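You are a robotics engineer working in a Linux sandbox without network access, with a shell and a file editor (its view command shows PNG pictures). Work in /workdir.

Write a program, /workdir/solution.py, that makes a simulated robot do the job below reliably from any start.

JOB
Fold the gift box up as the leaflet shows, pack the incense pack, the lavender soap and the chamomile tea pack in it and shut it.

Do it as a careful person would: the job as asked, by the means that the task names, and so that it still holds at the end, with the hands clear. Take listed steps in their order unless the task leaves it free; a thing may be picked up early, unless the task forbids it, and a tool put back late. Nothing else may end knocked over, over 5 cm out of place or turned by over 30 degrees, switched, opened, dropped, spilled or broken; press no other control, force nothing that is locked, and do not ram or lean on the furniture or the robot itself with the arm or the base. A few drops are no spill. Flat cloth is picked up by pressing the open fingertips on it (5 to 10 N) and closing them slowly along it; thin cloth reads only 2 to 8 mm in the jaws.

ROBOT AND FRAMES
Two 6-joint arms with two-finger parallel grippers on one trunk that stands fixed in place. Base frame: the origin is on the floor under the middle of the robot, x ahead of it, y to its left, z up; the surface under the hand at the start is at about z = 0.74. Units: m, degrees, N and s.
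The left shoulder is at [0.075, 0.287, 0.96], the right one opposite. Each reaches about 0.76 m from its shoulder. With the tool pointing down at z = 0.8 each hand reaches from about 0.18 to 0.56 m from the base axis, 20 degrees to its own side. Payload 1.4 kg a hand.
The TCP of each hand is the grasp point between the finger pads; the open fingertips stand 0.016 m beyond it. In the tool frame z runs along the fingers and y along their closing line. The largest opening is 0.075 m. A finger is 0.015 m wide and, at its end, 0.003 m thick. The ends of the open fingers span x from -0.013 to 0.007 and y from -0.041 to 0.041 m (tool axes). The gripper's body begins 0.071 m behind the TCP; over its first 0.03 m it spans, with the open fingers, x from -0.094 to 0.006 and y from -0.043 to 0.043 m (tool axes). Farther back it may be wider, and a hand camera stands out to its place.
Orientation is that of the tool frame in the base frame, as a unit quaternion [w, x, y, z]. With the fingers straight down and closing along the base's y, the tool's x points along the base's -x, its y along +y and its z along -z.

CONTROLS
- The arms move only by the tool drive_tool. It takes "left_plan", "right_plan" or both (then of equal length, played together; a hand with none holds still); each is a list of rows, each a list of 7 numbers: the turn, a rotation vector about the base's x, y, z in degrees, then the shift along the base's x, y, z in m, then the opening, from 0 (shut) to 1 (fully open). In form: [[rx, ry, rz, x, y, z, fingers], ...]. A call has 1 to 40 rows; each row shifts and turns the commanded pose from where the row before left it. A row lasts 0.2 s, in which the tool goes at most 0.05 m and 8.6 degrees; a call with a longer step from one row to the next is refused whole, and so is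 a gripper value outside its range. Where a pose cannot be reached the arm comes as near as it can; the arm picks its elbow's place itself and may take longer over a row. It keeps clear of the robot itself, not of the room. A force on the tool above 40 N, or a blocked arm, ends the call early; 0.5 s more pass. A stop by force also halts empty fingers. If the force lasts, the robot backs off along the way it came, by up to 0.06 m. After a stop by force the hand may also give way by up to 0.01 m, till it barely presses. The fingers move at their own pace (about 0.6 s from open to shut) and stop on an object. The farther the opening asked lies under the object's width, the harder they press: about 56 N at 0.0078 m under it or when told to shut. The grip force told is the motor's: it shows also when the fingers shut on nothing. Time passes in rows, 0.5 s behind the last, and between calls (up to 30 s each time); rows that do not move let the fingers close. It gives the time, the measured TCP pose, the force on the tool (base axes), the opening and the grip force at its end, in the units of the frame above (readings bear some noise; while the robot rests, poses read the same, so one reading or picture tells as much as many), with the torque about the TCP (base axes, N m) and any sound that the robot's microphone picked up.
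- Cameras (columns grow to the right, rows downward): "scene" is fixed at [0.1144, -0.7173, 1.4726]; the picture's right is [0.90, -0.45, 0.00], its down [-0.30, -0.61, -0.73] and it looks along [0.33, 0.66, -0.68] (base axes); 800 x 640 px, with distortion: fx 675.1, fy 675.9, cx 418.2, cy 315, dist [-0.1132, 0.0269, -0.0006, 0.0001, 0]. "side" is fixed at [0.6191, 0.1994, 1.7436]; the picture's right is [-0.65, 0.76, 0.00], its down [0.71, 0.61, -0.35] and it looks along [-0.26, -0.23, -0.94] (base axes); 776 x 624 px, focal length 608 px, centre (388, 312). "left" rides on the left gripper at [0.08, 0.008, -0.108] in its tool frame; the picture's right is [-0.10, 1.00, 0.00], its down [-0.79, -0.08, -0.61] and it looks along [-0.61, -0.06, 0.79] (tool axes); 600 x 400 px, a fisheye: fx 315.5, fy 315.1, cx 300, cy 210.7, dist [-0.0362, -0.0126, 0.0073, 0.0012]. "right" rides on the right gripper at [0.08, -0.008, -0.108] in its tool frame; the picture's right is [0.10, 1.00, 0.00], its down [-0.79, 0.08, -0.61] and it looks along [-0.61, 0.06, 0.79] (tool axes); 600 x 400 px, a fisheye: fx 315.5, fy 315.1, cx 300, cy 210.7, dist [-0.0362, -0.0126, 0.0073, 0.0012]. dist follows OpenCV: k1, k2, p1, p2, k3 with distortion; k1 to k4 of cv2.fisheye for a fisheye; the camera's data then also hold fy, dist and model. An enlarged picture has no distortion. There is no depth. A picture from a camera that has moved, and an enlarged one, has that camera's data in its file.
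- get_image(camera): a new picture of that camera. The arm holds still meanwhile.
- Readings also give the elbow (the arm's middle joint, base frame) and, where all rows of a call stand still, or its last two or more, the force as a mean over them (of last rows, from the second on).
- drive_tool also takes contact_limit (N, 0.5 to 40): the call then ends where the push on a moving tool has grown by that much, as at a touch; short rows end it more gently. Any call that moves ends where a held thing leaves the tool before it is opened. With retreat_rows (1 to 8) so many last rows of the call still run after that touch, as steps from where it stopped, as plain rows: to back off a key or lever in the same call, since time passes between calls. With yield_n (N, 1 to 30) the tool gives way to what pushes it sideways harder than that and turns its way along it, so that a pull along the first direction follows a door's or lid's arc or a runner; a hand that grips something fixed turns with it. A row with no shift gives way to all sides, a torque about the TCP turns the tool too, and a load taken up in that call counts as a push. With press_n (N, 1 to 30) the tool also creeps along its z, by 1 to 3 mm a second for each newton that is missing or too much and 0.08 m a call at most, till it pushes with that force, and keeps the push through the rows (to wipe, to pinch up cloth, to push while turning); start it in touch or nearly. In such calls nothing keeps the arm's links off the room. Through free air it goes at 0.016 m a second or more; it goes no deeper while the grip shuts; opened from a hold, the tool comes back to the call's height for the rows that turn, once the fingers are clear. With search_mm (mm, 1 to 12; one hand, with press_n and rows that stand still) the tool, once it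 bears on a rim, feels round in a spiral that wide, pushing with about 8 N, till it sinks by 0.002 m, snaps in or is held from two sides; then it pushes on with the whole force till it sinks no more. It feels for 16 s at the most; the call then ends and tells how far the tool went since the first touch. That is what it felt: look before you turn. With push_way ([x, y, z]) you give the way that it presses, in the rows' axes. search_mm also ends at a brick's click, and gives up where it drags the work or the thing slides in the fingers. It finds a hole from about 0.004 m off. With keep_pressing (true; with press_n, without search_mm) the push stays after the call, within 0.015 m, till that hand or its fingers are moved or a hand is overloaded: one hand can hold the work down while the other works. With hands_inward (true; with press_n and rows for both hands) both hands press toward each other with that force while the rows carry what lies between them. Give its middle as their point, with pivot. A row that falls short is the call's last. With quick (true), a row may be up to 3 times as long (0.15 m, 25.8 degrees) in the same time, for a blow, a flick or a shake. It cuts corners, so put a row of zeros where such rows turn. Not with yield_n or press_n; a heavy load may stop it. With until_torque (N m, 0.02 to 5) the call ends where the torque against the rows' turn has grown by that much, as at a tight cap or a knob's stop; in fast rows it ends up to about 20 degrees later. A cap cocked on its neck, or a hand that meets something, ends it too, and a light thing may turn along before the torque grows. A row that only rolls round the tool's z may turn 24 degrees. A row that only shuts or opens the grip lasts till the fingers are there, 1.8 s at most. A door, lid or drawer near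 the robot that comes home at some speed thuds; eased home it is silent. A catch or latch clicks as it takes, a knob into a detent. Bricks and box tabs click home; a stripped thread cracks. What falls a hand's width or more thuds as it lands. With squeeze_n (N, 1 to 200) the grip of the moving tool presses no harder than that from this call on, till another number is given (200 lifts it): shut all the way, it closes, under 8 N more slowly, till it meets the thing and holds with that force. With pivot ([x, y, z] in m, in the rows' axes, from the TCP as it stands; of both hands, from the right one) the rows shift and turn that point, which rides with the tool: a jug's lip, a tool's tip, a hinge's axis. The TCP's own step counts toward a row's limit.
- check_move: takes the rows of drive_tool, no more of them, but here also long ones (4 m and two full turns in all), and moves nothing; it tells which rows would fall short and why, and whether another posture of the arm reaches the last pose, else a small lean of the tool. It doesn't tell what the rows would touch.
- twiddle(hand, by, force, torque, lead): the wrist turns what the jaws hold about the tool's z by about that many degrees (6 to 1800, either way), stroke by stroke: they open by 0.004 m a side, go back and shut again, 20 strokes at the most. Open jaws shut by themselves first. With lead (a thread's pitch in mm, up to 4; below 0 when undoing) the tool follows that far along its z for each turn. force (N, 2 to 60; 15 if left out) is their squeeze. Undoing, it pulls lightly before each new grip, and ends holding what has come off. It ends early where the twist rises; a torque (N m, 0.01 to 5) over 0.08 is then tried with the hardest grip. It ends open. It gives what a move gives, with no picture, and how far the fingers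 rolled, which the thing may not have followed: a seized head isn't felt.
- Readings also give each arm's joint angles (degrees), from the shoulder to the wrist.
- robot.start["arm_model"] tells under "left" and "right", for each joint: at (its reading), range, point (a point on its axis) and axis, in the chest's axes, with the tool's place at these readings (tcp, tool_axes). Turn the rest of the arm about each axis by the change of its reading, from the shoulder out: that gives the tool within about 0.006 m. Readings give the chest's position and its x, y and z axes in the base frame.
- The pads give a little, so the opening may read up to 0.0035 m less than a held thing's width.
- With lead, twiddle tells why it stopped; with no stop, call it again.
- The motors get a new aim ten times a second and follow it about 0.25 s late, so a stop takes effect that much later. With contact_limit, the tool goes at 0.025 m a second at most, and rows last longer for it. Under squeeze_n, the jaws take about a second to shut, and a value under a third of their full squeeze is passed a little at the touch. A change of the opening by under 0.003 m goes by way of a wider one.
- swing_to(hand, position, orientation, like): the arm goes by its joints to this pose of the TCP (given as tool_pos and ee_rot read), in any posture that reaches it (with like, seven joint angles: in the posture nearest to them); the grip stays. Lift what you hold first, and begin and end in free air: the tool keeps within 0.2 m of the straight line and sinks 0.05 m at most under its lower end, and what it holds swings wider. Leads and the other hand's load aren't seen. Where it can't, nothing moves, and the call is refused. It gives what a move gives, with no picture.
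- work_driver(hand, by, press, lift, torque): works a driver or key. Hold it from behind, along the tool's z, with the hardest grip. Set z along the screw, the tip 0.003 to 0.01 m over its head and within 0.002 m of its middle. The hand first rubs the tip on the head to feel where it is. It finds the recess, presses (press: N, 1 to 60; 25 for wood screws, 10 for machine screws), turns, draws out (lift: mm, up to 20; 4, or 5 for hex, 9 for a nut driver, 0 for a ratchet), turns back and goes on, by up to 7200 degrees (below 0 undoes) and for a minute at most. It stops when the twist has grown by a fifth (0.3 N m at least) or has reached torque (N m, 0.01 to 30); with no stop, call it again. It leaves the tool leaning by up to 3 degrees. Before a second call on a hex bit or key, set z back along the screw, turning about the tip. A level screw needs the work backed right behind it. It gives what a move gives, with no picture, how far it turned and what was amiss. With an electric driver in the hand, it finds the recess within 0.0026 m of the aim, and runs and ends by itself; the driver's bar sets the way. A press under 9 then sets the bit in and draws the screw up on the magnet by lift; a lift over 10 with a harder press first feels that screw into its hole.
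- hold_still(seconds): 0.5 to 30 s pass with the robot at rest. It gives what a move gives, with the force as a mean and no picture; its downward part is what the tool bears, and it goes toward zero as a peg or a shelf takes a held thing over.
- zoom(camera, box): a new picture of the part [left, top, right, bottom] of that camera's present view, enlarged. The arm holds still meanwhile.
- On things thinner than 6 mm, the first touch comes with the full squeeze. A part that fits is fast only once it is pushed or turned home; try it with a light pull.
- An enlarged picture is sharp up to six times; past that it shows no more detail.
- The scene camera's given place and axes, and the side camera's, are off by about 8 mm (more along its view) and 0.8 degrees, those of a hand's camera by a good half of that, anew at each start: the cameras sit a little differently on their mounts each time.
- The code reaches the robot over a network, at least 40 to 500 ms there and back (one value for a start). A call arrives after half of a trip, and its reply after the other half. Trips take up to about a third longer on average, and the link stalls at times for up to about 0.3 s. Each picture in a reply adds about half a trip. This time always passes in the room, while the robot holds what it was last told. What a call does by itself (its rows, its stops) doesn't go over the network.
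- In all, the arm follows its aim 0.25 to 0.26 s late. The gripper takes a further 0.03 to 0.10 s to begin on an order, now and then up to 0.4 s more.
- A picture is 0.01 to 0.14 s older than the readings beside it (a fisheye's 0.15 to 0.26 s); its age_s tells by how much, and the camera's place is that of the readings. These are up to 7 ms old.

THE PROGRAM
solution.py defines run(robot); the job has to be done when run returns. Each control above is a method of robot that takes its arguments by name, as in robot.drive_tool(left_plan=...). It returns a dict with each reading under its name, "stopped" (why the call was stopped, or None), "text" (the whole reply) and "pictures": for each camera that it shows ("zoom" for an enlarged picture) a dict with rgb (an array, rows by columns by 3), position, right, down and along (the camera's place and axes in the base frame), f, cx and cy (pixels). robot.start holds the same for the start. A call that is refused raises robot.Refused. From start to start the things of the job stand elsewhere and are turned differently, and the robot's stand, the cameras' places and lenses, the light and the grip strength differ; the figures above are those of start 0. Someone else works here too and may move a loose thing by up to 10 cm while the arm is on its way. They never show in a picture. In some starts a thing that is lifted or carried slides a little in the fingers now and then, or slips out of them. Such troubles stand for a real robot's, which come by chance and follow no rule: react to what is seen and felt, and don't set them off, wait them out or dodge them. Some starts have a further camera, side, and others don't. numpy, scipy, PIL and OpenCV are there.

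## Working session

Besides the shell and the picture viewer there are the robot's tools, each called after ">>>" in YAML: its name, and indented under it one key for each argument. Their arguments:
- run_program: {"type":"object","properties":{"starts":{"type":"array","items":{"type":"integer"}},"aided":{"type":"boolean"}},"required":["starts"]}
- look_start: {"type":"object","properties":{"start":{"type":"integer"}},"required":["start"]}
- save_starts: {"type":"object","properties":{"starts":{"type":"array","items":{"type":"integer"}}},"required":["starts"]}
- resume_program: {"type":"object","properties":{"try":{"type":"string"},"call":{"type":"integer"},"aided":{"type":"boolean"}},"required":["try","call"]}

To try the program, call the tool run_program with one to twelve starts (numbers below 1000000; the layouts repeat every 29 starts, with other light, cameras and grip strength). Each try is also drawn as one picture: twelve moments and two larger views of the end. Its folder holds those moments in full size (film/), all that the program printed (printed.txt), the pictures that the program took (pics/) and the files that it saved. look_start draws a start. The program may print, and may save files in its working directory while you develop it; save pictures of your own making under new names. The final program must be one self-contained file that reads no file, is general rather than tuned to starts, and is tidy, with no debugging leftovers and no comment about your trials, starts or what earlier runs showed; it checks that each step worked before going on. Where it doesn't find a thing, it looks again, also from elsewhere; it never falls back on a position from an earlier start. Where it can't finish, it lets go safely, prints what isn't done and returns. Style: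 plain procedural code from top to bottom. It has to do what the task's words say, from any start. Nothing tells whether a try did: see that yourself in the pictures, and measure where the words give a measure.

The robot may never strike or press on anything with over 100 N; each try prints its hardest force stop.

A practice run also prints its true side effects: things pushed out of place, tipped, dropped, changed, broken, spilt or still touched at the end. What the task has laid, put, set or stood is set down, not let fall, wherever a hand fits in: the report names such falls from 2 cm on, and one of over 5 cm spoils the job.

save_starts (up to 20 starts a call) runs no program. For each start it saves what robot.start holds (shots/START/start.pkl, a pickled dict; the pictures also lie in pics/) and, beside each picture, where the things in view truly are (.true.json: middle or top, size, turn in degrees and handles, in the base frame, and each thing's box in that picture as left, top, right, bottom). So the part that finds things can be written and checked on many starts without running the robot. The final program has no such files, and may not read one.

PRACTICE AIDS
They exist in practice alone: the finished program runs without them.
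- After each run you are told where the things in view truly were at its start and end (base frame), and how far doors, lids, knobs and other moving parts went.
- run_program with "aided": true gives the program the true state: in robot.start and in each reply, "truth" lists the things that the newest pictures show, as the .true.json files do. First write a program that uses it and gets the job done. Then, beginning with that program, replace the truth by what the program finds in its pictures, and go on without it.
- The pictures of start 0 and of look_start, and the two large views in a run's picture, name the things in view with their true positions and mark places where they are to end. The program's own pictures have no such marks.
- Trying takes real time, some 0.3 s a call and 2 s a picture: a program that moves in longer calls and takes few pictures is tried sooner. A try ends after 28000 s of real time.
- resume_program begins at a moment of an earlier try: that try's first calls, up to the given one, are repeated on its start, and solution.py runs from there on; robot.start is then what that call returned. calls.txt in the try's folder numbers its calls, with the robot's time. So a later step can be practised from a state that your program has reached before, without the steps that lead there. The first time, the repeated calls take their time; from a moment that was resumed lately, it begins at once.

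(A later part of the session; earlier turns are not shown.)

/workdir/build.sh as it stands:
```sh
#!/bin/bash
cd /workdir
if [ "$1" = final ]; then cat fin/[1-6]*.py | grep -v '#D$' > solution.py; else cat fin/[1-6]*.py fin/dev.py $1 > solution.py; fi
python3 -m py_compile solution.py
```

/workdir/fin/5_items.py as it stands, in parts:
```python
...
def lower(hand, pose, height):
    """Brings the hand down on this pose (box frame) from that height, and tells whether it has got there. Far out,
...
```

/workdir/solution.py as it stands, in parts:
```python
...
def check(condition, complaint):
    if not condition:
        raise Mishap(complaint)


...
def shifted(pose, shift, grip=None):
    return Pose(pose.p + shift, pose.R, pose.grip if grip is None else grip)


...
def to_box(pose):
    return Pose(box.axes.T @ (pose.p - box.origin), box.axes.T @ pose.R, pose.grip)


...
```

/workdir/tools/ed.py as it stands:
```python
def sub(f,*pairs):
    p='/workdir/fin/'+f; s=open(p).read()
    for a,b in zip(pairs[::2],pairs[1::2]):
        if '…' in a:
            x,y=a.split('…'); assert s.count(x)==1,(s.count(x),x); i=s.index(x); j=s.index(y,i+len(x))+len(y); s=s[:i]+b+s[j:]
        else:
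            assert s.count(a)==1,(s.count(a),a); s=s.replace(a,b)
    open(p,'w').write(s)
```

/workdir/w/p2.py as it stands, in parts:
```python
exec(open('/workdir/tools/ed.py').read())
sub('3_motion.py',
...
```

```bash
cd /workdir; cat fin/5_items.py; cat w/x_park.py
```

```text
# ---------------------------------------------------------------- the things to pack

# In the box frame: X, Y and the direction of the long side; and the corners of the room that each thing may take up,
# clear of the wings, the flap and the things that follow it.
PLACES = {'incense pack': (0, 52, 0), 'lavender soap': (38, -15, 90), 'chamomile tea pack': (-36, -15, 90)}
ROOM = {'incense pack': ((-81, 28), (81, 81)), 'lavender soap': ((2, -67), (81, 76)), 'chamomile tea pack': ((-81, -67), (81, 76))}
LEAFLET_X = 560
WORK_AREA = np.float32(both_halves([(70, -280), (165, -160), (165, 290), (110, 350)]))
WORK_PLACES = (*SIDE_PLACES.values(), EAR_PLACE, (388, -118, 7), PACKING_PLACE)
OPEN = {**{named(kind, s): 90 for kind in ('side', 'ear', 'rear', 'wing') for s in (1, -1)}, **ROLLED, 'back': 24, 'lid': 16, 'flap': 73}
OPEN_BOX = np.vstack(panel_rims(OPEN)) @ turn(PACKING_PLACE[2] * Z).T + [*PACKING_PLACE[:2], TABLE]


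def find_items(views):
    link.views = views
    for name in ITEMS:
        fits = [fit for view in views if (fit := spot_item(view, name))]
        items[name] = max(fits, key=lambda fit: fit.quality, default=None)
        dev_item('survey', name)  #D


def look_at_item(hand, name):
    items[name] = spot_item(picture(hand), name, give=1.5)
    dev_item('near', name)  #D
    check(items[name], 'it is not where it was seen')


def best_grasp(name, hands=SIDE, card=None):
    """The plainest grasp across the thing that an arm reaches past the box, or past these points of `card`: its
    awkwardness, the hand and the pose (base frame). With none, the awkwardness is infinite."""
    item, width = items[name], ITEMS[name][1]
    card = np.vstack(panel_rims(box.angles)) @ box.axes.T + box.origin if card is None else card
    grip, floor = (width + 20, CARD) if inside_box(name) else (75, 0)
    grasps = [(np.inf, None, None)]
    for hand, flip, skew, pitch, lean in product(hands, (0, 180), (0, 15, -15, 28, -28), (-15, -25, -35, -45, -5), (0, 10, -10)):
        pose = tip_at([*item.centre[:2], TABLE + floor + 4.5 + 0.6 * abs(lean)], aim(item.yaw + flip + skew, pitch, lean), grip)
        if at_ease(hand, pose):
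            centres, radii = hand_balls(pose)
            clash = max(0, (radii[:, None] + 32 - norm(centres[:, None] - card)).max())
            far = norm(pose.p - shoulder(hand)) / 1000
            grasps.append((abs(skew) / 10 + abs(lean) / 5 + abs(pitch + 15) / 40 + clash / 4 + far / 2, hand, pose))
    return min(grasps, key=lambda grasp: grasp[0])


def shoving_way(name, hand):
    """The first and last pose (base frame) of shut fingers that push the thing toward the middle of the arm's reach."""
    item = items[name]
    way = unit((shoulder(hand) + 400 * X - item.centre) * [1, 1, 0])
    half = np.array(ITEMS[name]) / 2
    depth = (half / (abs(way @ turn(item.yaw * Z)) + 1e-6)).min()
    ways = []
    for gap, yaw, pitch, lean in product((20, 10, 0), range(0, 360, 15), (-10, -25, -45), (0, 20, -20, 35, -35, 50, -50)):
        start = tip_at([*(item.centre - (depth + gap) * way)[:2], TABLE + 6], aim(yaw, pitch, lean))
        end = shifted(start, (gap + 60) * way)
        if start.R[2, 2] < -0.6 and at_ease(hand, start) and at_ease(hand, end):
            ways.append((abs(lean) - pitch - 30 * abs(start.R[:, 1] @ way) - 3 * gap, start, end))
    check(ways, 'no hand reaches it')
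    return min(ways, key=lambda way: way[0])[1:]


def shove(name):
    hand = min(SIDE, key=lambda hand: norm(items[name].centre - shoulder(hand)))
    travel(hand, to_box(shifted(shoving_way(name, hand)[0], 45 * Z)))
    look_at_item(hand, name)
    start, end = map(to_box, shoving_way(name, hand))
    travel(hand, shifted(start, 45 * Z))
    settle(hand, shifted(start, 30 * Z), 3, rounds=2)
    nudge(hand, -30 * Z, speed=8)
    nudge(hand, end.p - start.p, speed=10)
    dev_state('shoved', hand)  #D
    go(hand, shifted(end, 45 * Z), linger=2)
    look_at_item(hand, name)


def lower(hand, pose, height):
    """Brings the hand down on this pose (box frame) from that height, and tells whether it has got there. Far out,
    friction holds the arm back by centimetres, so the command sinks on for as long as the hand follows it."""
    settle(hand, shifted(pose, height * Z), 1.5, rounds=2)
    check(arms[hand].read.grip > 15, 'it slipped out of the fingers')
    nudge(hand, -height * Z, speed=9)
    short, stalls = (measured(hand).p - pose.p)[2], 0
    while short > 2.5 and stalls < (3 if short > 6 else 1):
        step = min(short, sink(hand, pose.p, 4))
        nudge(hand, -step * Z, speed=5)
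        gain = short - (measured(hand).p - pose.p)[2]
        short -= gain
        stalls += gain < 0.35 * step
        dev_state('  further', hand)  #D
    dev_state('lowered', hand)  #D
    return short < 9


def pick_up(name):
    """Gives the hand and the pose (base frame) in which it has gripped the thing."""
    for _ in range(3):
        if not best_grasp(name)[1]:
            shove(name)
    _, hand, pose = best_grasp(name)
    check(hand, 'no hand reaches it')
    travel(hand, to_box(within_reach(hand, shifted(pose, 100 * Z))))
    for _ in range(5):
        before = pose
        look_at_item(hand, name)
        pose = best_grasp(name, [hand])[2]
        check(pose, 'this hand does not reach it')
        low = arms[hand].read.p[2] < pose.p[2] + 60
        if low and norm(pose.p - before.p) < 12 and norm(turn_of(pose.R @ before.R.T)) < 17:
            break
        if norm(turn_of(pose.R @ before.R.T)) > 90:
            travel(hand, to_box(shifted(pose, 45 * Z)))
        go(hand, to_box(shifted(pose, 45 * Z)), spin=8)
    check(lower(hand, to_box(pose), 32), 'a finger landed on something')
    check(-5 < jaws(hand, 0, 20) - ITEMS[name][1] < 22, 'the fingers missed it')
    return hand, shifted(pose, (to_base(measured(hand)).p - pose.p) * Z)


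def holds(hand, name):
    return arms[hand].command.grip == 0 and arms[hand].read.grip > ITEMS[name][1] - 12


def put_down(hand, pose):
    """Lowers the held thing to this pose (box frame), lets go of it and draws the fingers up."""
    check(lower(hand, shifted(pose, -Z), 56), 'it has come down on something')
    jaws(hand, min(arms[hand].read.grip + 10, 75))
    nudge(hand, 70 * Z, speed=20)


def in_the_way(name, centre, yaw):
    """How deep the thing would lie in the room that the blank and the hands need."""
    rim = cuboid(ITEMS[name], centre, yaw)
    here = np.array([*box.origin[:2], heading(box.axes[:, 0])])
    depths = []
    for x, y, turned in (*np.linspace(here, WORK_PLACES[0], 3), *WORK_PLACES):
        points = (rim - [x, y, 0]) @ turn(turned * Z)
        depths += [cv2.pointPolygonTest(WORK_AREA, tuple(point[:2]), True) for point in points[:len(rim) // 2]]
    return max(0, *depths)


def parking_place(name, hand, grasp):
    """A place on free cloth, out of the way and easy to reach, and the pose (base frame) that sets the thing down there."""
    places = []
    for x, y in product(range(280, 620, 30), range(310, 560, 30)):
        centre = np.array([x, y * SIDE[hand], TABLE + 10])
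        yaw = heading(shoulder(hand) - centre)
        twist = turn((yaw - heading(np.cross(grasp.R[:, 1], -Z))) * Z)
        pose = Pose(centre * [1, 1, 0] + twist @ ((grasp.p - items[name].centre) * [1, 1, 0]) + grasp.p[2] * Z, twist @ grasp.R, 75)
        if not at_ease(hand, pose) or not at_ease(hand, tip_at(centre, aim(yaw, -25), 75)):
            continue
        ground = cuboid(np.add(ITEMS[name], (70, 50, 0)) * [1, 1, 0], centre - 10 * Z, yaw)
        uvs = [pixels(view, ground)[None] for view in link.views]
        cloth = sum(sample(view.colours['cloth'] + view.colours[name], uv) for view, uv in zip(link.views, uvs))
        seen = sum(sample(np.float32(view.hidden == 0), uv) for view, uv in zip(link.views, uvs))
        crowding = sum(max(0, 130 - norm(other.centre - centre)) for other in items.values() if other and other is not items[name])
        cost = norm(centre - items[name].centre) + 30 * in_the_way(name, centre, yaw) + 30 * crowding + 1500 * (cloth <= seen / 2).mean()
        places.append((cost, centre, pose))
    check(places, 'there is no place to put it')
    return min(places, key=lambda place: place[0])[1:]


def put_aside(hand, name, grasp):
    """Sets the held thing down at a parking place, and tells whether it lies there."""
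    centre, pose = parking_place(name, hand, grasp)
    go(hand, *(to_box(shifted(p, 45 * Z, 0)) for p in (grasp, pose)), speed=20, spin=6)
    put_down(hand, to_box(shifted(pose, 0, 0)))
    look_at_item(hand, name)
    return norm(items[name].centre - centre) < 30


def park(name):
    """Puts a thing aside if it lies where the box is to be folded, or where no hand can grip it squarely."""
    check(items[name], 'it is not to be seen')
    parked = False
    for _ in range(3):
        if best_grasp(name, card=OPEN_BOX)[0] < 1 and (parked or in_the_way(name, items[name].centre, items[name].yaw) < 8):
            return
        hand, grasp = pick_up(name)
        parked = put_aside(hand, name, grasp)
        travel(hand, rest_pose(hand))


def inside_box(name):
    return (abs((items[name].centre - box.origin) @ box.axes)[:2] < (90, 85)).all()


def lies_well(name):
    rim = ((cuboid(ITEMS[name], items[name].centre, items[name].yaw) - box.origin) @ box.axes)[:, :2]
    return (rim > ROOM[name][0]).all() and (rim < ROOM[name][1]).all()


def placed(name, grasp):
    """The two poses (box frame) in which a hand that has this grasp (base frame) sets the thing down at its place."""
    x, y, direction = PLACES[name]
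    start = to_box(grasp)
    height = tip_of(start)[2] + (0 if inside_box(name) else CARD)
    return [tip_at([x, y, height], turn((yaw - heading(np.cross(start.R[:, 1], -Z))) * Z) @ start.R) for yaw in (direction, direction + 180)]


def headroom(pose, load, width, card):
    """How far a hand and the points of its load (tool frame) must be lifted from this pose to pass well over the card."""
    centres, radii = hand_balls(pose._replace(grip=width))
    offsets = card - np.vstack([centres, pose.p + load @ pose.R.T])[:, None]
    cap = (np.r_[radii, np.zeros(len(load))][:, None] + 30) ** 2 - norm(offsets[..., :2]) ** 2
    return (offsets[..., 2] + np.sqrt(abs(cap)))[cap > 0].max(initial=42)


def way_in(hand, name, grasp):
    """The lowest way (box frame) that takes the held thing past the open lid, or else over it, to above its place.
    None if the arm can follow none, or if the hand leans too far to fit into the box."""
    def twist(pose):
        return (heading(pose.R[:, 0]) - heading(home - pose.p) + 180) % 360 - 180
    start, home = to_box(shifted(grasp, 0, 0)), (shoulder(hand) - box.origin) @ box.axes
    drawn_in = to_box(shifted(grasp, min(0, LEAFLET_X - 40 - grasp.p[0]) * X)).p
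    load = (cuboid(ITEMS[name], items[name].centre, items[name].yaw) - grasp.p) @ grasp.R
    card = np.vstack(panel_rims(box.angles, [points_round(panel[3], 15) for panel in PANELS.values()]))
    ways = [(np.inf, None)]
    for end, lane, early in product(placed(name, grasp), ((), ((165, 280), (145, 110)), ((185, 280), (160, 110))), (1, 0.5, 2)):
        corners = np.array([start.p, drawn_in, *([x, min(y, drawn_in[1]), drawn_in[2]] for x, y in lane), end.p])
        points = np.vstack([*(np.linspace(a, b, int(norm(b - a) / 20) + 1, endpoint=False) for a, b in zip(corners, corners[1:])), end.p])
        twists = np.interp(np.linspace(0, 1, len(points)) ** early, (0, 1), (twist(start), twist(end)))
        poses = [Pose(p, turn((heading(home - p) + t - heading(start.R[:, 0])) * Z) @ start.R, 0) for p, t in zip(points, twists)]
        lifts = maximum_filter1d([headroom(pose, load, ITEMS[name][1], card) for pose in poses], 3)
        way = [shifted(pose, lift * Z) for pose, lift in zip(poses, lifts)]
        if start.R[2, 2] < -0.88 and all(at_ease(hand, to_base(pose), 10) for pose in way):
            ways.append((lifts.sum() + abs(twists).mean() + abs(twists[-1]), way))
    return min(ways, key=lambda way: way[0])[1]


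def carry_in(hand, name, grasp, way):
    """Carries the thing along this way and sets it down on the box's floor. If that fails, it is put back."""
    end = min(placed(name, grasp), key=lambda pose: norm(turn_of(pose.R @ way[-1].R.T)))
    way_back = [to_base(pose) for pose in way[::-1]]
    link.note('way', hand, [round(tip_of(p)[2]) for p in way], _v(way[len(way) // 2].p), round(heading(end.R[:, 0])))  #D
    go(hand, *way, speed=22, spin=8)
    try:
        check(holds(hand, name), 'it slipped out of the fingers')
        look(hand, slack=ANYWHERE, moved=True)
        check(at_packing_place(45), 'the box has been moved')
        go(hand, shifted(end, 60 * Z))
        look(hand, slack=(6, 3), moved=True)
        put_down(hand, end)
    except Mishap:
        if holds(hand, name):
            go(hand, *map(to_box, way_back), speed=22, spin=8)
            put_down(hand, to_box(shifted(grasp, 0, 0)))
        raise


def pack(name):
    check(items[name], 'it is not to be seen')
    inside = inside_box(name)
    if not at_packing_place(30):
        set_box_down()
    if inside:
        travel('left', tip_at([0, -10, 110], aim(120), 75))
        look('left', slack=ANYWHERE, moved=True)
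        look_at_item('left', name)
        travel('left', rest_pose('left'))
        if lies_well(name):
            return
    for _ in range(3):
        hand, grasp = pick_up(name)
        way = way_in(hand, name, grasp)
        if way:
            break
        put_aside(hand, name, grasp)
    check(way, 'the arm finds no way to carry it into the box')
    carry_in(hand, name, grasp, way)
    jaws(hand, 75)
    look(hand, slack=(6, 3))
    look_at_item(hand, name)
    travel(hand, rest_pose(hand))
    check(lies_well(name), 'it does not lie well in the box')

_co=carry_out
def carry_out(title,*a):
    if title.startswith('fold the far side'): return False
    return _co(title,*a)
```

```bash
cd /workdir; for s in 46 75 220; do echo == $s; cat runs/077_start$s/log.txt | cut -c1-220 | head -60; done; cat fin/dev.py
```

```text
== 46
0 == find the blank 0
15 find_box [1126, 1127, 716, 714] est 428,-108,8 true 437,-92,13
25 look#4 l n157 b0.00 d 18,9,-9 t 5,4,-2 lag 0,-1,2 est 428,-108,8 true 437,-92,13
28 contrast 24.2 [-4.  -2.8]
28 contrast 32.4 [-13.8  -2.2]
32 look#6 l n155 b0.00 d -7,3,3 t 0,0,0 lag -1,2,-3 est 418,-117,10 true 437,-92,13
36 look#7 l n186 b0.00 d 0,-9,2 t -2,2,0 lag 1,0,0 est 426,-119,10 true 437,-92,13
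36 bias left [4.2 4.4 0.8] [np.float64(-5.6), np.float64(-3.8)] -9.1
38 look#8 l n186 b0.00 d 0,0,0 t 0,0,0 lag 0,0,0 est 425,-110,10 true 437,-92,13
47 look#9 r n219 b0.00 d -10,-5,6 t 0,-4,-2 lag 2,0,3 est 428,-109,11 true 437,-92,13
51 contrast 27.6 [ -1.8 -11. ]
51 contrast 25.5 [ -1.5 -12. ]
54 look#11 r n197 b0.00 d -3,-2,-5 t 0,0,0 lag -3,0,-4 est 434,-100,13 true 437,-92,13
59 look#12 r n188 b0.01 d -2,-4,1 t -1,0,0 lag 0,0,-2 est 437,-98,13 true 437,-92,13
59 bias right [ 0.8 -3.6  0.3] [np.float64(1.4), np.float64(2.1)] 4.1
61 look#13 r n187 b0.01 d 0,0,0 t 0,0,0 lag 0,0,-1 est 438,-94,13 true 437,-92,13
80 item#17 survey incense q0.78 at 550,-367,750,60 inbox 49,-291,10 err -1,-7,0,1
80 item#17 survey lavende q0.85 at 643,258,750,98 inbox 280,297,10 err -1,2,0,-5
80 item#17 survey chamomi q0.82 at 480,301,750,166 inbox 131,375,10 err 3,7,0,-2
80 == clear the incense pack out of the way 0
86 item#18 near incense q0.80 at 554,-358,750,59 inbox 55,-284,10 err 3,2,0,0
89 item#19 near incense q0.80 at 553,-358,750,59 inbox 54,-283,10 err 2,2,0,0
93 lowered r w74.9 tip 54,-284,6 e 1,-2,5 F 0,0,0 | 
98 jaws r w29.1 tip 54,-282,2 e 0,-1,1 F 1,-1,0 | 
108   further r w29.1 tip 73,-332,4 e 1,0,9 F -1,0,2 | 
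109   further r w29.1 tip 72,-332,3 e 1,0,11 F -2,1,3 | 
109 lowered r w29.1 tip 72,-332,3 e 1,0,11 F -2,1,3 | 
110 jaws r w39.0 tip 74,-332,2 e 2,-1,10 F -2,1,2 | 
113 item#20 near incense q0.64 at 582,-399,749,169 inbox 73,-330,9 err 3,2,-1,0
118 == clear the lavender soap out of the way 0
124 item#21 near lavende q0.77 at 656,268,751,99 inbox 295,303,11 err 12,12,1,-4
127 item#22 near lavende q0.57 at 655,251,752,96 inbox 290,287,12 err 11,-5,2,-7
130 item#23 near lavende q0.54 at 654,252,753,98 inbox 289,288,13 err 10,-4,3,-5
136   further l w75.0 tip 293,287,14 e 3,-2,15 F -5,1,4 | 
138   further l w74.9 tip 293,286,13 e 2,-3,23 F -3,1,7 | 
139   further l w74.5 tip 293,286,13 e 3,-3,31 F -6,3,9 | 
139 lowered l w74.5 tip 293,286,13 e 3,-3,31 F -6,3,9 | 
142 jaws l w47.5 tip 305,287,12 e 14,-2,30 F -1,1,5 | 
153   further l w46.7 tip 273,382,21 e 5,-2,14 F -4,0,4 | 
155   further l w46.6 tip 280,382,21 e 11,-2,23 F -4,0,7 | 
156   further l w46.6 tip 288,380,21 e 19,-3,33 F -2,1,7 | 
156 lowered l w46.6 tip 288,380,21 e 19,-3,33 F -2,1,7 | 
156 !! it has come down on something
156 == clear the lavender soap out of the way 1
158 jaws l w62.3 tip 288,377,22 e 19,-6,34 F -5,0,10 | 
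181 find_box [988, 989] est 437,-81,13 true 437,-92,13
181 item#27 survey incense q0.83 at 578,-402,750,169 inbox 64,-345,10 err -1,-1,0,0
181 item#27 survey lavende q0.84 at 624,347,750,-1 inbox 280,373,10 err 4,8,0,-2
181 item#27 survey chamomi q0.81 at 478,309,750,165 inbox 129,370,10 err 1,15,0,-3
188 look#28 r n184 b0.00 d 4,15,2 t 0,0,0 lag 0,0,3 est 437,-81,13 true 437,-92,13
192 == clear the chamomile tea pack out of the way 0
197 item#29 near chamomi q0.80 at 482,306,752,-14 inbox 136,382,12 err 5,12,2,-2
200 item#30 near chamomi q0.85 at 482,300,750,166 inbox 134,376,10 err 5,6,0,-2
204 lowered l w75.3 tip 133,375,6 e 4,-1,4 F 0,-1,2 | 
207 jaws l w50.3 tip 133,375,5 e 4,-2,3 F 1,0,2 | 
216   further l w50.0 tip 154,415,6 e 3,-1,4 F -1,0,1 | 
216 lowered l w50.0 tip 154,415,6 e 3,-1,4 F -1,0,1 | 
217 jaws l w60.1 tip 155,415,6 e 4,-1,4 F 1,-1,2 | 
220 item#31 near chamomi q0.79 at 496,348,751,4 inbox 158,420,11 err 6,11,1,-3
225 == let go 0
== 75
0 == find the blank 0
16 find_box [1094, 1094, 675, 673] est 438,-103,8 true 437,-92,13
26 look#4 l n151 b0.00 d 19,14,-1 t 5,4,-3 lag 0,2,-2 est 438,-103,8 true 437,-92,13
30 contrast 24.1 [-5.8  1.5]
30 contrast 35.2 [-1.5  1.5]
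34 look#6 l n151 b0.00 d 3,1,-5 t 1,0,0 lag 2,0,-1 est 429,-116,11 true 437,-92,13
38 look#7 l n172 b0.00 d -3,-9,1 t -2,1,0 lag 2,1,2 est 426,-117,11 true 437,-92,13
38 bias left [ 4.5  4.5 -0.5] [np.float64(-5.9), np.float64(-4.5)] -8.9
40 look#8 l n171 b0.00 d 0,0,0 t 0,0,0 lag 1,1,1 est 427,-109,11 true 437,-92,13
50 look#9 r n172 b0.00 d -27,-6,3 t 0,-3,-3 lag 0,-2,3 est 424,-109,10 true 437,-92,13
54 contrast 33.5 [-12.2  12.8]
54 contrast 22.2 [-4.5 13.8]
58 look#11 r n160 b0.00 d 10,0,-3 t 0,0,0 lag -1,1,-3 est 446,-95,13 true 437,-92,13
62 look#12 r n150 b0.00 d 0,-3,1 t -1,0,0 lag -4,2,-2 est 437,-98,13 true 437,-92,13
62 bias right [ 0.5 -3.1 -0.3] [np.float64(0.5), np.float64(1.3)] 3.4
64 look#13 r n144 b0.00 d 0,0,0 t 0,0,0 lag -2,1,-1 est 437,-94,13 true 437,-92,13
84 item#17 survey incense q0.78 at 548,-363,750,59 inbox 48,-286,10 err -3,-3,0,0
84 item#17 survey lavende q0.87 at 642,256,750,99 inbox 276,297,10 err -2,0,0,-4
84 item#17 survey chamomi q0.81 at 481,300,750,-15 inbox 129,376,10 err 4,6,0,-3
84 == clear the incense pack out of the way 0
91 item#18 near incense q0.75 at 553,-359,750,59 inbox 54,-284,10 err 2,1,0,0
95 item#19 near incense q0.79 at 553,-359,750,59 inbox 54,-283,10 err 2,1,0,0
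100 lowered r w75.0 tip 55,-283,5 e 6,-1,4 F 1,0,1 | 
104 jaws r w28.9 tip 53,-283,4 e 5,-1,3 F 1,0,0 | 
115   further r w28.9 tip 74,-331,5 e 7,-1,8 F 2,0,1 | 
116   further r w28.9 tip 74,-331,5 e 7,-1,10 F -1,0,2 | 
116 lowered r w28.9 tip 74,-331,5 e 7,-1,10 F -1,0,2 | 
118 jaws r w39.1 tip 74,-331,1 e 7,-1,6 F 0,1,1 | 
121 item#20 near incense q0.71 at 583,-400,750,-11 inbox 74,-330,10 err 2,1,0,0
126 == clear the lavender soap out of the way 0
132 item#21 near lavende q0.76 at 654,268,750,97 inbox 291,306,10 err 10,12,0,-6
136 item#22 near lavende q0.66 at 651,256,753,98 inbox 285,295,13 err 7,0,3,-5
139 item#23 near lavende q0.76 at 654,255,752,98 inbox 289,294,12 err 10,-1,2,-5
146   further l w74.9 tip 287,293,14 e 0,-2,18 F -3,1,5 | 
147   further l w74.8 tip 286,293,13 e 0,-3,27 F -6,2,8 | 
149   further l w74.7 tip 287,293,13 e 0,-3,35 F -4,3,10 | 
149 lowered l w74.7 tip 287,293,13 e 0,-3,35 F -4,3,10 | 
152 jaws l w48.2 tip 299,295,12 e 11,-1,33 F -4,2,6 | 
163   further l w46.8 tip 281,414,22 e 4,-1,13 F 0,1,2 | 
165   further l w46.9 tip 288,415,22 e 11,0,24 F -3,0,6 | 
167   further l w46.9 tip 295,413,22 e 18,-1,34 F -4,1,8 | 
167 lowered l w46.9 tip 295,413,22 e 18,-1,34 F -4,1,8 | 
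167 !! it has come down on something
167 == clear the lavender soap out of the way 1
169 jaws l w62.4 tip 295,410,22 e 18,-4,35 F -5,0,9 | 
193 find_box [1025, 1026] est 435,-83,13 true 437,-92,13
193 item#27 survey incense q0.83 at 578,-402,750,-12 inbox 64,-344,10 err -3,-1,0,-1
193 item#27 survey lavende q0.73 at 644,375,750,4 inbox 309,397,10 err 8,6,0,-2
193 item#27 survey chamomi q0.80 at 477,309,750,166 inbox 131,371,10 err 0,15,0,-2
200 look#28 r n202 b0.00 d 3,12,2 t 0,0,0 lag 6,-1,2 est 435,-83,13 true 437,-92,13
205 == clear the chamomile tea pack out of the way 0
210 item#29 near chamomi q0.83 at 483,306,751,-15 inbox 135,381,11 err 6,12,1,-3
213 item#30 near chamomi q0.71 at 419,333,751,165 inbox 79,422,11 err 5,9,1,-3
217 item#31 near chamomi q0.82 at 418,334,751,-15 inbox 78,423,11 err 4,10,1,-3
222 lowered l w74.8 tip 79,423,6 e 2,0,3 F -2,0,2 | 
226 jaws l w50.4 tip 79,424,4 e 2,1,2 F 0,0,0 | 
233   further l w50.4 tip 71,462,6 e 1,1,4 F 0,0,2 | 
233 lowered l w50.4 tip 71,462,6 e 1,1,4 F 0,0,2 | 
235 jaws l w60.5 tip 71,463,5 e 1,1,4 F -1,-1,2 | 
238 item#32 near chamomi q0.77 at 403,378,751,11 inbox 74,469,11 err 2,15,1,-4
== 220
0 == find the blank 0
16 find_box [1083, 1088, 699, 700] est 430,-104,9 true 437,-92,13
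26 look#4 l n133 b0.00 d 13,13,2 t 5,4,-2 lag -1,0,0 est 430,-104,9 true 437,-92,13
30 contrast 21.9 [-5.5 -8. ]
30 contrast 33.7 [-2.5 -6. ]
34 look#6 l n137 b0.00 d 0,2,-6 t 1,0,0 lag -1,3,-5 est 426,-115,11 true 437,-92,13
38 look#7 l n135 b0.00 d -3,-9,1 t -2,2,0 lag -1,-1,0 est 428,-117,11 true 437,-92,13
38 bias left [ 4.7  4.4 -0.4] [np.float64(-4.4), np.float64(-3.1)] -9.1
40 look#8 l n150 b0.00 d 0,0,0 t 0,0,0 lag -1,-1,0 est 429,-108,12 true 437,-92,13
50 look#9 r n207 b0.00 d -16,-7,7 t 0,-4,-2 lag 2,0,3 est 427,-109,11 true 437,-92,13
54 contrast 32.3 [-3.5 -1.8]
54 contrast 20.9 [ 1.8 -2. ]
57 look#11 r n194 b0.00 d 3,0,-5 t 0,0,0 lag -2,-2,-3 est 440,-97,13 true 437,-92,13
62 look#12 r n185 b0.01 d -1,-4,1 t -1,0,0 lag -2,-1,-2 est 437,-98,13 true 437,-92,13
62 bias right [ 0.5 -3.6  0.1] [np.float64(1.7), np.float64(2.7)] 4.0
64 look#13 r n185 b0.01 d 0,0,0 t 0,0,0 lag -1,-1,-1 est 437,-94,13 true 437,-92,13
84 item#17 survey incense q0.77 at 551,-364,750,58 inbox 51,-289,10 err 0,-4,0,-1
84 item#17 survey lavende q0.82 at 641,260,750,98 inbox 278,299,10 err -3,4,0,-5
84 item#17 survey chamomi q0.83 at 479,303,750,-13 inbox 130,377,10 err 2,9,0,-1
84 == clear the incense pack out of the way 0
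91 item#18 near incense q0.77 at 554,-358,750,59 inbox 55,-284,10 err 3,2,0,0
94 item#19 near incense q0.78 at 553,-358,752,60 inbox 54,-284,12 err 2,2,2,1
98 lowered r w75.3 tip 53,-284,4 e 2,0,5 F -1,1,1 | 
103 jaws r w29.2 tip 53,-283,2 e 1,2,2 F 2,0,1 | 
113   further r w29.2 tip 71,-333,3 e 2,2,7 F 0,1,2 | 
113 lowered r w29.2 tip 71,-333,3 e 2,2,7 F 0,1,2 | 
115 jaws r w39.2 tip 71,-333,2 e 3,3,6 F 1,-1,2 | 
118 item#20 near incense q0.65 at 582,-400,749,169 inbox 72,-331,9 err 4,1,-1,0
123 == clear the lavender soap out of the way 0
129 item#21 near lavende q0.77 at 655,267,750,98 inbox 293,302,10 err 11,11,0,-5
133 item#22 near lavende q0.64 at 653,252,752,97 inbox 288,288,12 err 9,-4,2,-6
136 item#23 near lavende q0.55 at 657,249,751,95 inbox 291,284,11 err 13,-7,1,-8
143   further l w74.9 tip 293,283,14 e 5,1,26 F -5,3,5 | 
144   further l w74.5 tip 295,283,13 e 8,1,34 F -7,3,8 | 
145   further l w74.4 tip 297,283,12 e 10,1,42 F -7,3,10 | 
145 lowered l w74.4 tip 297,283,12 e 10,1,42 F -7,3,10 | 
149 jaws l w46.4 tip 310,282,12 e 22,0,41 F 1,3,6 | 
159   further l w45.9 tip 272,352,23 e 11,-1,17 F -1,1,3 | 
160   further l w45.9 tip 277,351,23 e 16,-2,28 F -3,2,6 | 
162   further l w45.9 tip 281,351,22 e 20,-1,37 F -9,1,12 | 
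162 lowered l w45.9 tip 281,351,22 e 20,-1,37 F -9,1,12 | 
162 !! it has come down on something
162 == clear the lavender soap out of the way 1
164 jaws l w61.8 tip 281,348,23 e 20,-4,39 F -7,1,11 | 
188 find_box [972, 973] est 437,-81,13 true 437,-92,13
188 item#27 survey incense q0.81 at 575,-403,750,-12 inbox 62,-345,10 err -3,-2,0,-1
188 item#27 survey lavende q0.69 at 619,320,750,-1 inbox 268,349,10 err -1,10,0,-4
188 item#27 survey chamomi q0.78 at 473,311,750,-15 inbox 123,373,10 err 1,17,0,-3
196 look#28 r n196 b0.00 d 3,15,2 t 0,0,0 lag 2,2,5 est 437,-81,13 true 437,-92,13
200 == clear the chamomile tea pack out of the way 0
205 item#29 near chamomi q0.80 at 477,306,751,-14 inbox 129,383,11 err 5,12,1,-2
209 item#30 near chamomi q0.84 at 476,301,751,-14 inbox 127,379,11 err 4,7,1,-2
214   further l w75.0 tip 128,377,7 e 4,0,9 F -1,0,3 | 
214 lowered l w75.0 tip 128,377,7 e 4,0,9 F -1,0,3 | 
217 jaws l w50.0 tip 130,378,6 e 6,1,8 F 0,0,1 | 
226   further l w50.0 tip 154,414,7 e 4,1,6 F 0,-1,1 | 
226 lowered l w50.0 tip 154,414,7 e 4,1,6 F 0,-1,1 | 
228 jaws l w60.2 tip 154,413,7 e 4,-1,6 F -1,0,2 | 
231 item#31 near chamomi q0.78 at 495,347,751,6 inbox 157,420,11 err 5,11,1,-3
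235 == let go 0


# ---- dev only
import pickle
np.set_printoptions(suppress=True,precision=1,linewidth=200)
SH={'left side':'side-','right side':'side+','left front ear':'ear-','right front ear':'ear+','left back ear':'rear-','right back ear':'rear+','front wall':'front','wall top':'top','inner wall':'inner','back wall':'back','lid':'lid','left lid wing':'wing-','right lid wing':'wing+','lid flap':'flap'}
D=SimpleNamespace(log=[],true={},shown={},things={},views=[],n=0)
def _note(*a): D.log.append(f"{link.reply.get('time_s',0):.0f} "+' '.join(map(str,a)))
link.note=_note
def _v(v): return ','.join(str(int(round(x))) for x in v)
def _truth(r):
    for t in r.get('truth',[]):
        if 'now' in t and t['name'][9:] in SH:
            n=SH[t['name'][9:]]; D.true[n if link.mirror>0 else n.translate({43:45,45:43})]=t['now']
        elif 'yaw' in t: D.things[t['name']]=t
def _pose(n):
    t=D.things.get(n)
    if t: return np.array(t['centre'])*1000*[1,link.mirror,1],(t['yaw'] if link.mirror>0 else 180-t['yaw'])
def dev_box():
    t=_pose('gift box'); return f"est {_v([*box.origin[:2],heading(box.axes[:,0])])}"+(f" true {_v([*t[0][:2],t[1]])}" if t else '')
def dev_called(r):
    _truth(r); D.n+=1
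    if r.get('stopped'): _note('STOP',r['stopped'][:75])
    for l in r['text'].split('\n'):
        if not l.startswith(('stops so far','time_s','left_','right_','chest','left joints','right joints','stopped','picture','scene','taken','left:','right:')) and l.strip(): _note('>>',l[:5]+l[l.find('('):][:110] if 'reach' in l else l[:100])
def _changes():
    ch={k:v for k,v in D.true.items() if abs(v-D.shown.get(k,0))>1.5}; D.shown.update(ch); return ' '.join(f'{k}{v:.0f}' for k,v in ch.items())
def dev_state(tag,h):
    a=arms[h]; F=box.axes.T@reflection()@link.reply[real(h)+'_force']
    _note(tag,h[0],f"w{a.read.grip:.1f} tip {_v(tip_of(measured(h)))} e {_v(measured(h).p-commanded(h).p)} F {_v(F)} |",_changes())
def dev_view(h,v): D.views.append(dict(h=h,t=link.reply.get('time_s',0),view={k:(np.clip(x,0,255).astype(np.uint8) if k=='rgb' else x) for k,x in vars(v).items() if k not in('colours','evidence','hidden')},mount=arms[h].mount,width=arms[h].read.grip,origin=box.origin,axes=box.axes,angles=dict(box.angles),true=dict(D.true),read=tuple(arms[h].read),pose=_pose('gift box'),q=link.reply[real(h)+'_joint angles'],mirror=link.mirror))
def dev_fit(h,f,free,slack,guesses):
    D.views[-1].update(fit={**vars(f),'angles':dict(f.angles)},free=free,slack=slack,guesses=guesses); R=f.axes@arms[h].mount[1].T; m=measured(h)
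    _note(f"look#{len(D.views)-1} {h[0]} n{f.count} b{f.bare:.2f} d {_v(f.eye-R@arms[h].mount[0]-m.p)} t {_v(turn_of(R@m.R.T))} lag {_v(getattr(D,'lag',[0]))}",*[f"{n}{f.angles[n]:.0f}({D.true.get(n,0):.0f})" for n in free or {}],dev_box())
def dev_item(tag,n):
    i=items[n]; t=_pose(n)
    _note(f'item#{len(D.views)-1}',tag,n[:7],i and f"q{i.quality:.2f} at {_v([*i.centre,i.yaw])} inbox {_v(box.axes.T@(i.centre-box.origin))}",i and t and f"err {_v([*(i.centre-t[0]),(i.yaw-t[1]+90)%180-90])}")
_run=run
def run(robot):
    link.mirror=1; link.reply=robot.start; _truth(robot.start)
    try: _run(robot)
    finally:
        _note('END',D.n,'calls',{k:round(v) for k,v in D.true.items()}); open('log.txt','w').write('\n'.join(D.log)+'\n'); pickle.dump(D.views,open('views.pkl','wb'))
```

```bash
cd /workdir; cat fin/3_motion.py; cat fin/6_run.py
```

```text
# ---------------------------------------------------------------- talking to the robot

HIGH = TABLE + 245
ANYWHERE = (20, 6)


def real(hand):
    """The robot's own name for this hand."""
    return hand if link.mirror > 0 else {'left': 'right', 'right': 'left'}[hand]


def reflection():
    return np.diag([1.0, link.mirror, 1.0])


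def reading(reply, hand):
    w, x, y, z = reply[real(hand) + '_ee_rot']
    M = reflection()
    return Pose(M @ reply[real(hand) + '_tool_pos'] * 1000, M @ Rotation.from_quat([x, y, z, w]).as_matrix() @ M,
                reply[real(hand) + '_grip_width'] * 1000)


def take_stock(mirror):
    """Sets the arms' state up from the latest readings, plain (1) or mirrored (-1). A hand truly lies off its reading
    by a shift and a turn: `bias` is their usual size, `error` what the latest look showed."""
    link.mirror = mirror
    for hand, arm in arms.items():
        arm.read = arm.command = reading(link.reply, hand)
        arm.error = arm.bias = (np.zeros(3), np.eye(3))
        arm.cast = None
        tool, camera = reading(link.robot.start, hand), link.robot.start['pictures'][real(hand)]
        axes = reflection() @ np.array([camera['right'], camera['down'], camera['along']]).T * [mirror, 1, 1]
        arm.mount = (tool.R.T @ (reflection() @ camera['position'] * 1000 - tool.p),
                     tool.R.T @ Rotation.from_matrix(axes).as_matrix())


def ask(control, **arguments):
    """Calls one of the robot's controls, and counts the clicks that it hears."""
    try:
        reply = getattr(link.robot, control)(**arguments)
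    except link.robot.Refused as refusal:
        raise Mishap(f'the robot refused a call ({refusal})')
    link.clicks += sum(line.count('click') for line in reply['text'].split('\n') if line.startswith('heard'))
    dev_called(reply)  #D
    return reply


def call(control, **arguments):
    link.reply = ask(control, **arguments)
    for hand, arm in arms.items():
        arm.read = reading(link.reply, hand)
    return link.reply


def wait(seconds):
    call('hold_still', seconds=float(seconds))


def picture(hand):
    """A new picture of this hand's camera once the arm is at rest, with its colours sorted and its place as well as it
    is known."""
    arm = arms[hand]
    for _ in range(5):
        before = arm.read.p
        wait(0.5)
        if norm(arm.read.p - before) < 3:
            break
    camera = ask('get_image', camera=real(hand))['pictures'][real(hand)]
    rgb = cv2.GaussianBlur(camera['rgb'][:, ::link.mirror].astype(np.float32), (0, 0), 0.7)
    if arm.cast is None:
        arm.cast = colour_cast(rgb)
    p, R = arm.read.p + arm.error[0], arm.error[1] @ arm.read.R
    view = SimpleNamespace(rgb=np.float32(np.minimum(rgb / np.exp(np.insert(arm.cast, 1, 0)), 255)), dist=camera['dist'],
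                           focal=np.array([camera['f'], camera['fy']]), tool=p, eye=p + R @ arm.mount[0], axes=R @ arm.mount[1],
                           centre=np.array([camera['cx'] if link.mirror > 0 else rgb.shape[1] - 1 - camera['cx'], camera['cy']]))
    view.hidden = own_hand(view, arm.mount, arm.read.grip)
    view.colours = sort_colours(view)
    view.evidence = card_evidence(view)
    dev_view(hand, view)  #D
    return view


# ---------------------------------------------------------------- poses

def aim(yaw, pitch=0, roll=0):
    """Tool axes with the fingers down and the camera's side toward `yaw`. The fingers then swing toward the camera's
    side by `pitch`, and along their closing line by `roll`."""
    return turn(yaw * Z) @ np.diag([1.0, -1, -1]) @ turn(pitch * Y) @ turn(-roll * X)


def tip_at(point, R, grip=0, finger=0):
    """The pose that puts the end of one finger's pad (1 or -1), or the middle between both (0), at this point."""
    return Pose(np.array(point, float) - R @ [0, finger * grip / 2, 16], R, grip)


def tip_of(pose):
    return pose.p + 16 * pose.R[:, 2]


def shifted(pose, shift, grip=None):
    return Pose(pose.p + shift, pose.R, pose.grip if grip is None else grip)


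def backed(pose, distance):
    return shifted(pose, -distance * pose.R[:, 2])


def swung(pose, point, vector):
    R = turn(vector)
    return Pose(point + R @ (pose.p - point), R @ pose.R, pose.grip)


def to_box(pose):
    return Pose(box.axes.T @ (pose.p - box.origin), box.axes.T @ pose.R, pose.grip)


def to_base(pose):
    return Pose(box.origin + box.axes @ pose.p, box.axes @ pose.R, pose.grip)


def corrected(hand, pose):
    """A pose in the arm's own terms, as it truly lies in the box frame."""
    shift, R = arms[hand].error
    return to_box(Pose(pose.p + shift, R @ pose.R, pose.grip))


def measured(hand):
    return corrected(hand, arms[hand].read)


def commanded(hand):
    return corrected(hand, arms[hand].command)


def sink(hand, point, force):
    """How far the command must lie below this point of the box frame for the soft arm to press on it with that force."""
    return force * norm((box.origin + box.axes @ point - shoulder(hand))[:2]) ** 2 / 1.05e5


# ---------------------------------------------------------------- moving

def between(a, b, speed=30, spin=7):
    shift, vector = b.p - a.p, turn_of(b.R @ a.R.T)
    count = int(max(1, np.ceil(norm(shift) / speed - 1e-6), np.ceil(norm(vector) / spin - 1e-6)))
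    return [Pose(a.p + shift * f, turn(vector * f) @ a.R, a.grip + (b.grip - a.grip) * f if b.grip else 0)
            for f in np.arange(1, count + 1) / count]


def row(a, b):
    M = reflection()
    return [*map(float, M @ turn_of(b.R @ a.R.T) * link.mirror), *map(float, M @ (b.p - a.p) / 1000), float(min(b.grip / 75, 1))]


def drive(paths, jolts=0, **options):
    """Plays the hands' paths, one pose a row. A call that breaks off harmlessly is taken up again, and so many
    stops by force as `jolts` allows."""
    breaks = 0
    while any(paths.values()):
        count = min(40, max(map(len, paths.values())))
        plans = {}
        for hand, path in paths.items():
            path += [path[-1] if path else arms[hand].command] * (count - len(path))
            plans[real(hand) + '_plan'] = [row(a, b) for a, b in zip([arms[hand].command] + path, path[:count])]
        reply = call('drive_tool', **plans, **options)
        stop = reply['stopped'] or ''
        short = [hand for hand in paths if re.search(f'^{real(hand)}.*reach', reply['text'], re.MULTILINE)]
        stopped_row = re.search(r'row (\d+)', stop)
        done = min(int(stopped_row[1]), count) if stopped_row else count
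        for hand, arm in arms.items():
            if hand in paths:
                arm.command, paths[hand] = paths[hand][done - 1], paths[hand][done:]
            if stop or hand in short:
                goal, arm.command = arm.command, arm.read._replace(grip=arm.command.grip)
                if hand in paths and (stop or paths[hand] or norm(goal.p - arm.read.p) > (15 if breaks else 6)):
                    paths[hand] = between(arm.command, goal) + paths[hand] + [(paths[hand] or [goal])[-1]]
        breaks += bool(stop or short)
        jolts -= bool(stop) and 'left the tool' not in stop
        check(jolts >= 0, 'the arm met something')
        check(breaks < 4, 'the arm cannot follow its path')


def move(speed=30, spin=7, linger=1, jolts=0, **ways):
    """Takes each hand that is named through its poses, which are given in the box frame."""
    paths = {}
    for hand, poses in ways.items():
        path, (shift, R) = [arms[hand].command], arms[hand].error
        for pose in map(to_base, poses):
            path += between(path[-1], Pose(pose.p - shift, R.T @ pose.R, pose.grip), speed, spin)
        paths[hand] = path[1:] + path[-1:] * linger
    drive(paths, jolts)


def go(hand, *poses, **pace):
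    move(**{hand: poses}, **pace)


def nudge(hand, shift, **pace):
    go(hand, shifted(commanded(hand), shift), **pace)


def jaws(hand, opening, squeeze=200):
    """Opens or shuts the fingers, and gives the width at which they stand."""
    drive({hand: [arms[hand].command._replace(grip=opening)] * (3 if opening else 5)}, jolts=2, squeeze_n=squeeze)
    dev_state('jaws', hand)  #D
    return arms[hand].read.grip


def settle(hand, pose, near, rounds=3):
    """Corrects the command until the soft arm has truly come to this pose."""
    for _ in range(rounds):
        now, command = measured(hand), commanded(hand)
        shift, R = pose.p - now.p, pose.R @ now.R.T
        if norm(shift) < near and norm(turn_of(R)) < 1:
            return
        go(hand, Pose(command.p + shift, R @ command.R, pose.grip))


def within_reach(hand, pose):
    """This pose (base frame), moved toward or away from the shoulder, or else also set upright, as far as the arm needs it."""
    out = (pose.p - shoulder(hand)) * [1, 1, 0]
    steps = sorted((step for step in range(-400, 200, 10) if norm(out) + step > 220), key=abs)
    poses = (Pose(pose.p + step * unit(out), R, pose.grip) for R in (pose.R, aim(heading(pose.R[:, 0]), -10)) for step in steps)
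    return next((near for near in poses if joint_margin(hand, near) > 8), pose)


def travel(hand, goal):
    """To a pose (box frame) over the top of everything; the wrist turns by way of its middle position."""
    arms[hand].error = arms[hand].bias
    start, end = (within_reach(hand, pose._replace(p=np.r_[pose.p[:2], max(pose.p[2], HIGH)]))
                  for pose in (arms[hand].command, to_base(goal)))
    middle = (start.p + end.p) / 2
    middle = within_reach(hand, Pose(middle, aim(heading(shoulder(hand) - middle)), goal.grip))
    go(hand, *map(to_box, (start, middle, end)), goal, spin=8)


def rest_pose(hand):
    return to_box(Pose(np.array([290.0, 330 * SIDE[hand], HIGH]), aim(180), 75))


def let_go():
    """Opens the fingers, draws them off whatever they touch and takes both hands up out of the way."""
    for hand, arm in arms.items():
        arm.error = arm.bias
        if arm.command.grip < 30 and arm.read.grip > 1:
            jaws(hand, min(arm.read.grip + 16, 75))
    for hand in sorted(SIDE, key=lambda hand: -arms[hand].read.p[2]):
        if arms[hand].read.p[2] < HIGH - 20:
            with suppress(Mishap):
                go(hand, backed(measured(hand)._replace(grip=arms[hand].command.grip), 60), speed=15)
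        travel(hand, rest_pose(hand))


# ---------------------------------------------------------------- keeping track of the box

def look(hand, free=None, slack=(8, 3), moved=False, guesses=(), least=20):
    """Measures the box, and the creases in `free`, with this hand's camera. What differs from the expected is put down
    to the arm's error or, if the box may have `moved`, to the box. `guesses` are other states it may be in.
    `slack` is the expected error of its place and turn; at `least` so many points of its edges must agree."""
    arm = arms[hand]
    view, places = picture(hand), [(box.origin, box.axes)]
    D.lag = box.axes.T @ (arm.read.p - arm.command.p)  #D
    if arm.command.grip > 0 or arm.read.grip < 1:
        # At a stop the robot resets its command, not quite to the pose that it reports. A free hand shows where it lies.
        arm.command = shifted(arm.command, 0.4 * (arm.read.p - arm.command.p))
    if slack == ANYWHERE:
        places += likely_places([view], box.angles, *places[0], range(-100, 101, 25), range(-100, 101, 25), range(-24, 25, 12))
    fit = fit_box(view, places, [box.angles] + [{**box.angles, **guess} for guess in guesses], free or {}, slack)
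    dev_fit(hand, fit, free, slack, guesses)  #D
    check(fit.count >= least and fit.bare < 0.3, 'the box is not as it was thought to be')
    box.angles = fit.angles
    R = fit.axes @ arm.mount[1].T
    p = fit.eye - R @ arm.mount[0]
    if moved:
        box.axes = turn(turn_of(arm.bias[1] @ arm.read.R @ R.T)[2] * Z)
        box.origin = np.r_[(arm.read.p - box.axes @ p)[:2], TABLE]
    arm.error = (box.origin + box.axes @ p - arm.read.p, box.axes @ R @ arm.read.R.T)


def survey():
    """Four pictures of the table from high up, from other places at each attempt."""
    views, aside = [], (0, 40, -40, 70)[link.attempt % 4]
    for arm in arms.values():
        arm.error = arm.bias
    for x, y, outward, pitch in ((360, 290, -60, 8), (320, 240, 25, 0)):
        move(**{hand: [to_box(Pose(np.array([x, s * (y + aside), HIGH]), aim(180 + s * outward, pitch), 0))]
                for hand, s in SIDE.items()}, spin=8, linger=3)
        views += [picture(hand) for hand in SIDE]
    move(**{hand: [rest_pose(hand)] for hand in SIDE})
    return views


def find_box(views, yaws, spread, guesses=({},)):
    """Searches the whole table for the box, turned by one of these angles give or take `spread`, in one of these states."""
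    free = {'back': 12, 'lid': 8} if box.angles['back'] > 10 else {}
    fits = []
    for yaw, guess in product(yaws, guesses):
        angles = {**box.angles, **guess}
        for place in likely_places(views, angles, TABLE * Z, turn(yaw * Z), range(220, 550, 40), range(-280, 281, 40),
                                   range(-spread, spread + 1, 15)):
            state = fit_silhouette(views, *place, angles, free, (30, 10))[1:]
            fits.append((sum(fit_box(view, [state[:2]], state[2:], {}, (25, 5)).score for view in views), *state[:2], angles))
    score, box.origin, box.axes, box.angles = max(fits, key=lambda fit: fit[0])
    link.note('find_box', [round(fit[0]) for fit in fits], dev_box())  #D
    check(score > 80, 'the box is not to be seen')


# ---------------------------------------------------------------- the job

def start_afresh(step):
    """After a mishap: hands off, and a new look at the whole table."""
    let_go()
    if step is not find_blank:
        views = survey()
        find_box(views, [heading(box.axes[:, 0])], 30, LID_STATES if step is shut_lid else ({},))
        if step in (park, pack):
            find_items(views)
        if step is not shut_lid:
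            look_over_wall()
            travel('right', rest_pose('right'))


def carry_out(title, step, *arguments):
    """Tries a step a few times, and tells whether it worked."""
    for link.attempt in range(6):
        try:
            link.note('==', title, link.attempt)  #D
            if link.attempt:
                start_afresh(step)
            step(*arguments)
            return True
        except Mishap as mishap:
            print(f'{title}: {mishap}')
            link.note('!!', mishap)  #D
    return False


def run(robot):
    link.robot, link.reply, link.clicks = robot, robot.start, 0
    take_stock(1)
    place_box(0, 0, 0)
    box.angles = dict.fromkeys(PANELS, 0)
    steps = [('find the blank', find_blank),
             *((f'clear the {name} out of the way', park, name) for name in ITEMS),
             ('fold the far side up', fold_side, 1),
             ('fold the near side up', fold_side, -1),
             ('fold the ears in', fold_ears),
             ('fold and lock the front wall', fold_front_wall),
             ('raise the back wall', raise_back_wall),
             ('fold the near wing', fold_wing, -1),
             ('fold the far wing', fold_wing, 1),
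             ('fold the flap', fold_flap),
             ('set the box down for packing', set_box_down),
             *((f'pack the {name}', pack, name) for name in ITEMS),
             ('shut the lid', shut_lid)]
    for number, step in enumerate(steps):
        if not carry_out(*step):
            print('Not done:', '; '.join(title for title, *_ in steps[number:]))
            carry_out('let go', let_go)
            return
    print('The gift box is folded, packed and shut.')
```

```bash
cd /workdir; cat > /tmp/e1.py <<'EOF'
exec(open('tools/ed.py').read())
sub('5_items.py',
'''    """Brings the hand down on this pose (box frame) from that height, and tells whether it has got there. Far out,
    friction holds the arm back by centimetres, so the command sinks on for as long as the hand follows it."""''',
'''    """Brings the hand down on this pose (box frame) from that height, and tells how far short of it the hand has
    stopped. Friction holds the arm back, so the command sinks on for as long as the hand follows it."""''',
'stalls < (3 if short > 6 else 1)', 'stalls < (2 if short > 6 else 1)',
'    return short < 9\n', '    return short\n',
"check(lower(hand, to_box(pose), 32), 'a finger landed on something')", "check(lower(hand, to_box(pose), 32) < 11, 'a finger landed on something')",
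'''def put_down(hand, pose):
    """Lowers the held thing to this pose (box frame), lets go of it and draws the fingers up."""
    check(lower(hand, shifted(pose, -Z), 56), 'it has come down on something')''',
'''def put_down(hand, pose, leeway=16):
    """Lowers the held thing to this pose (box frame), lets go of it and draws the fingers up."""
    check(lower(hand, shifted(pose, -Z), 56) < leeway, 'it has come down on something')''',
'        put_down(hand, end)\n', '        put_down(hand, end, leeway=9)\n')
EOF
python3 /tmp/e1.py; diff w/fin_076/5_items.py fin/5_items.py; grep -n "lower(" fin/*.py; ./build.sh final; grep -n "dev_\|#D\|link.note\|D\.\(lag\|log\)" solution.py; wc solution.py
```

```text
78,79c78,79
<     """Brings the hand down on this pose (box frame) from that height, and tells whether it has got there. Far out,
<     friction holds the arm back by centimetres, so the command sinks on for as long as the hand follows it."""
---
>     """Brings the hand down on this pose (box frame) from that height, and tells how far short of it the hand has
>     stopped. Friction holds the arm back, so the command sinks on for as long as the hand follows it."""
83,84c83,84
<     short, step, gain = (measured(hand).p - pose.p)[2], 0, 0
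<     while short > 2.5 and gain >= 0.35 * step:
---
>     short, stalls = (measured(hand).p - pose.p)[2], 0
>     while short > 2.5 and stalls < (2 if short > 6 else 1):
88a89
>         stalls += gain < 0.35 * step
91c92
<     return short < 9
---
>     return short
113c114
<     check(lower(hand, to_box(pose), 32), 'a finger landed on something')
---
>     check(lower(hand, to_box(pose), 32) < 11, 'a finger landed on something')
122c123
< def put_down(hand, pose):
---
> def put_down(hand, pose, leeway=16):
124c125
<     check(lower(hand, shifted(pose, -Z), 56), 'it has come down on something')
---
>     check(lower(hand, shifted(pose, -Z), 56) < leeway, 'it has come down on something')
241c242
<         put_down(hand, end)
---
>         put_down(hand, end, leeway=9)
fin/5_items.py:77:def lower(hand, pose, height):
fin/5_items.py:114:    check(lower(hand, to_box(pose), 32) < 11, 'a finger landed on something')
fin/5_items.py:125:    check(lower(hand, shifted(pose, -Z), 56) < leeway, 'it has come down on something')
 1751 10836 81541 solution.py
```

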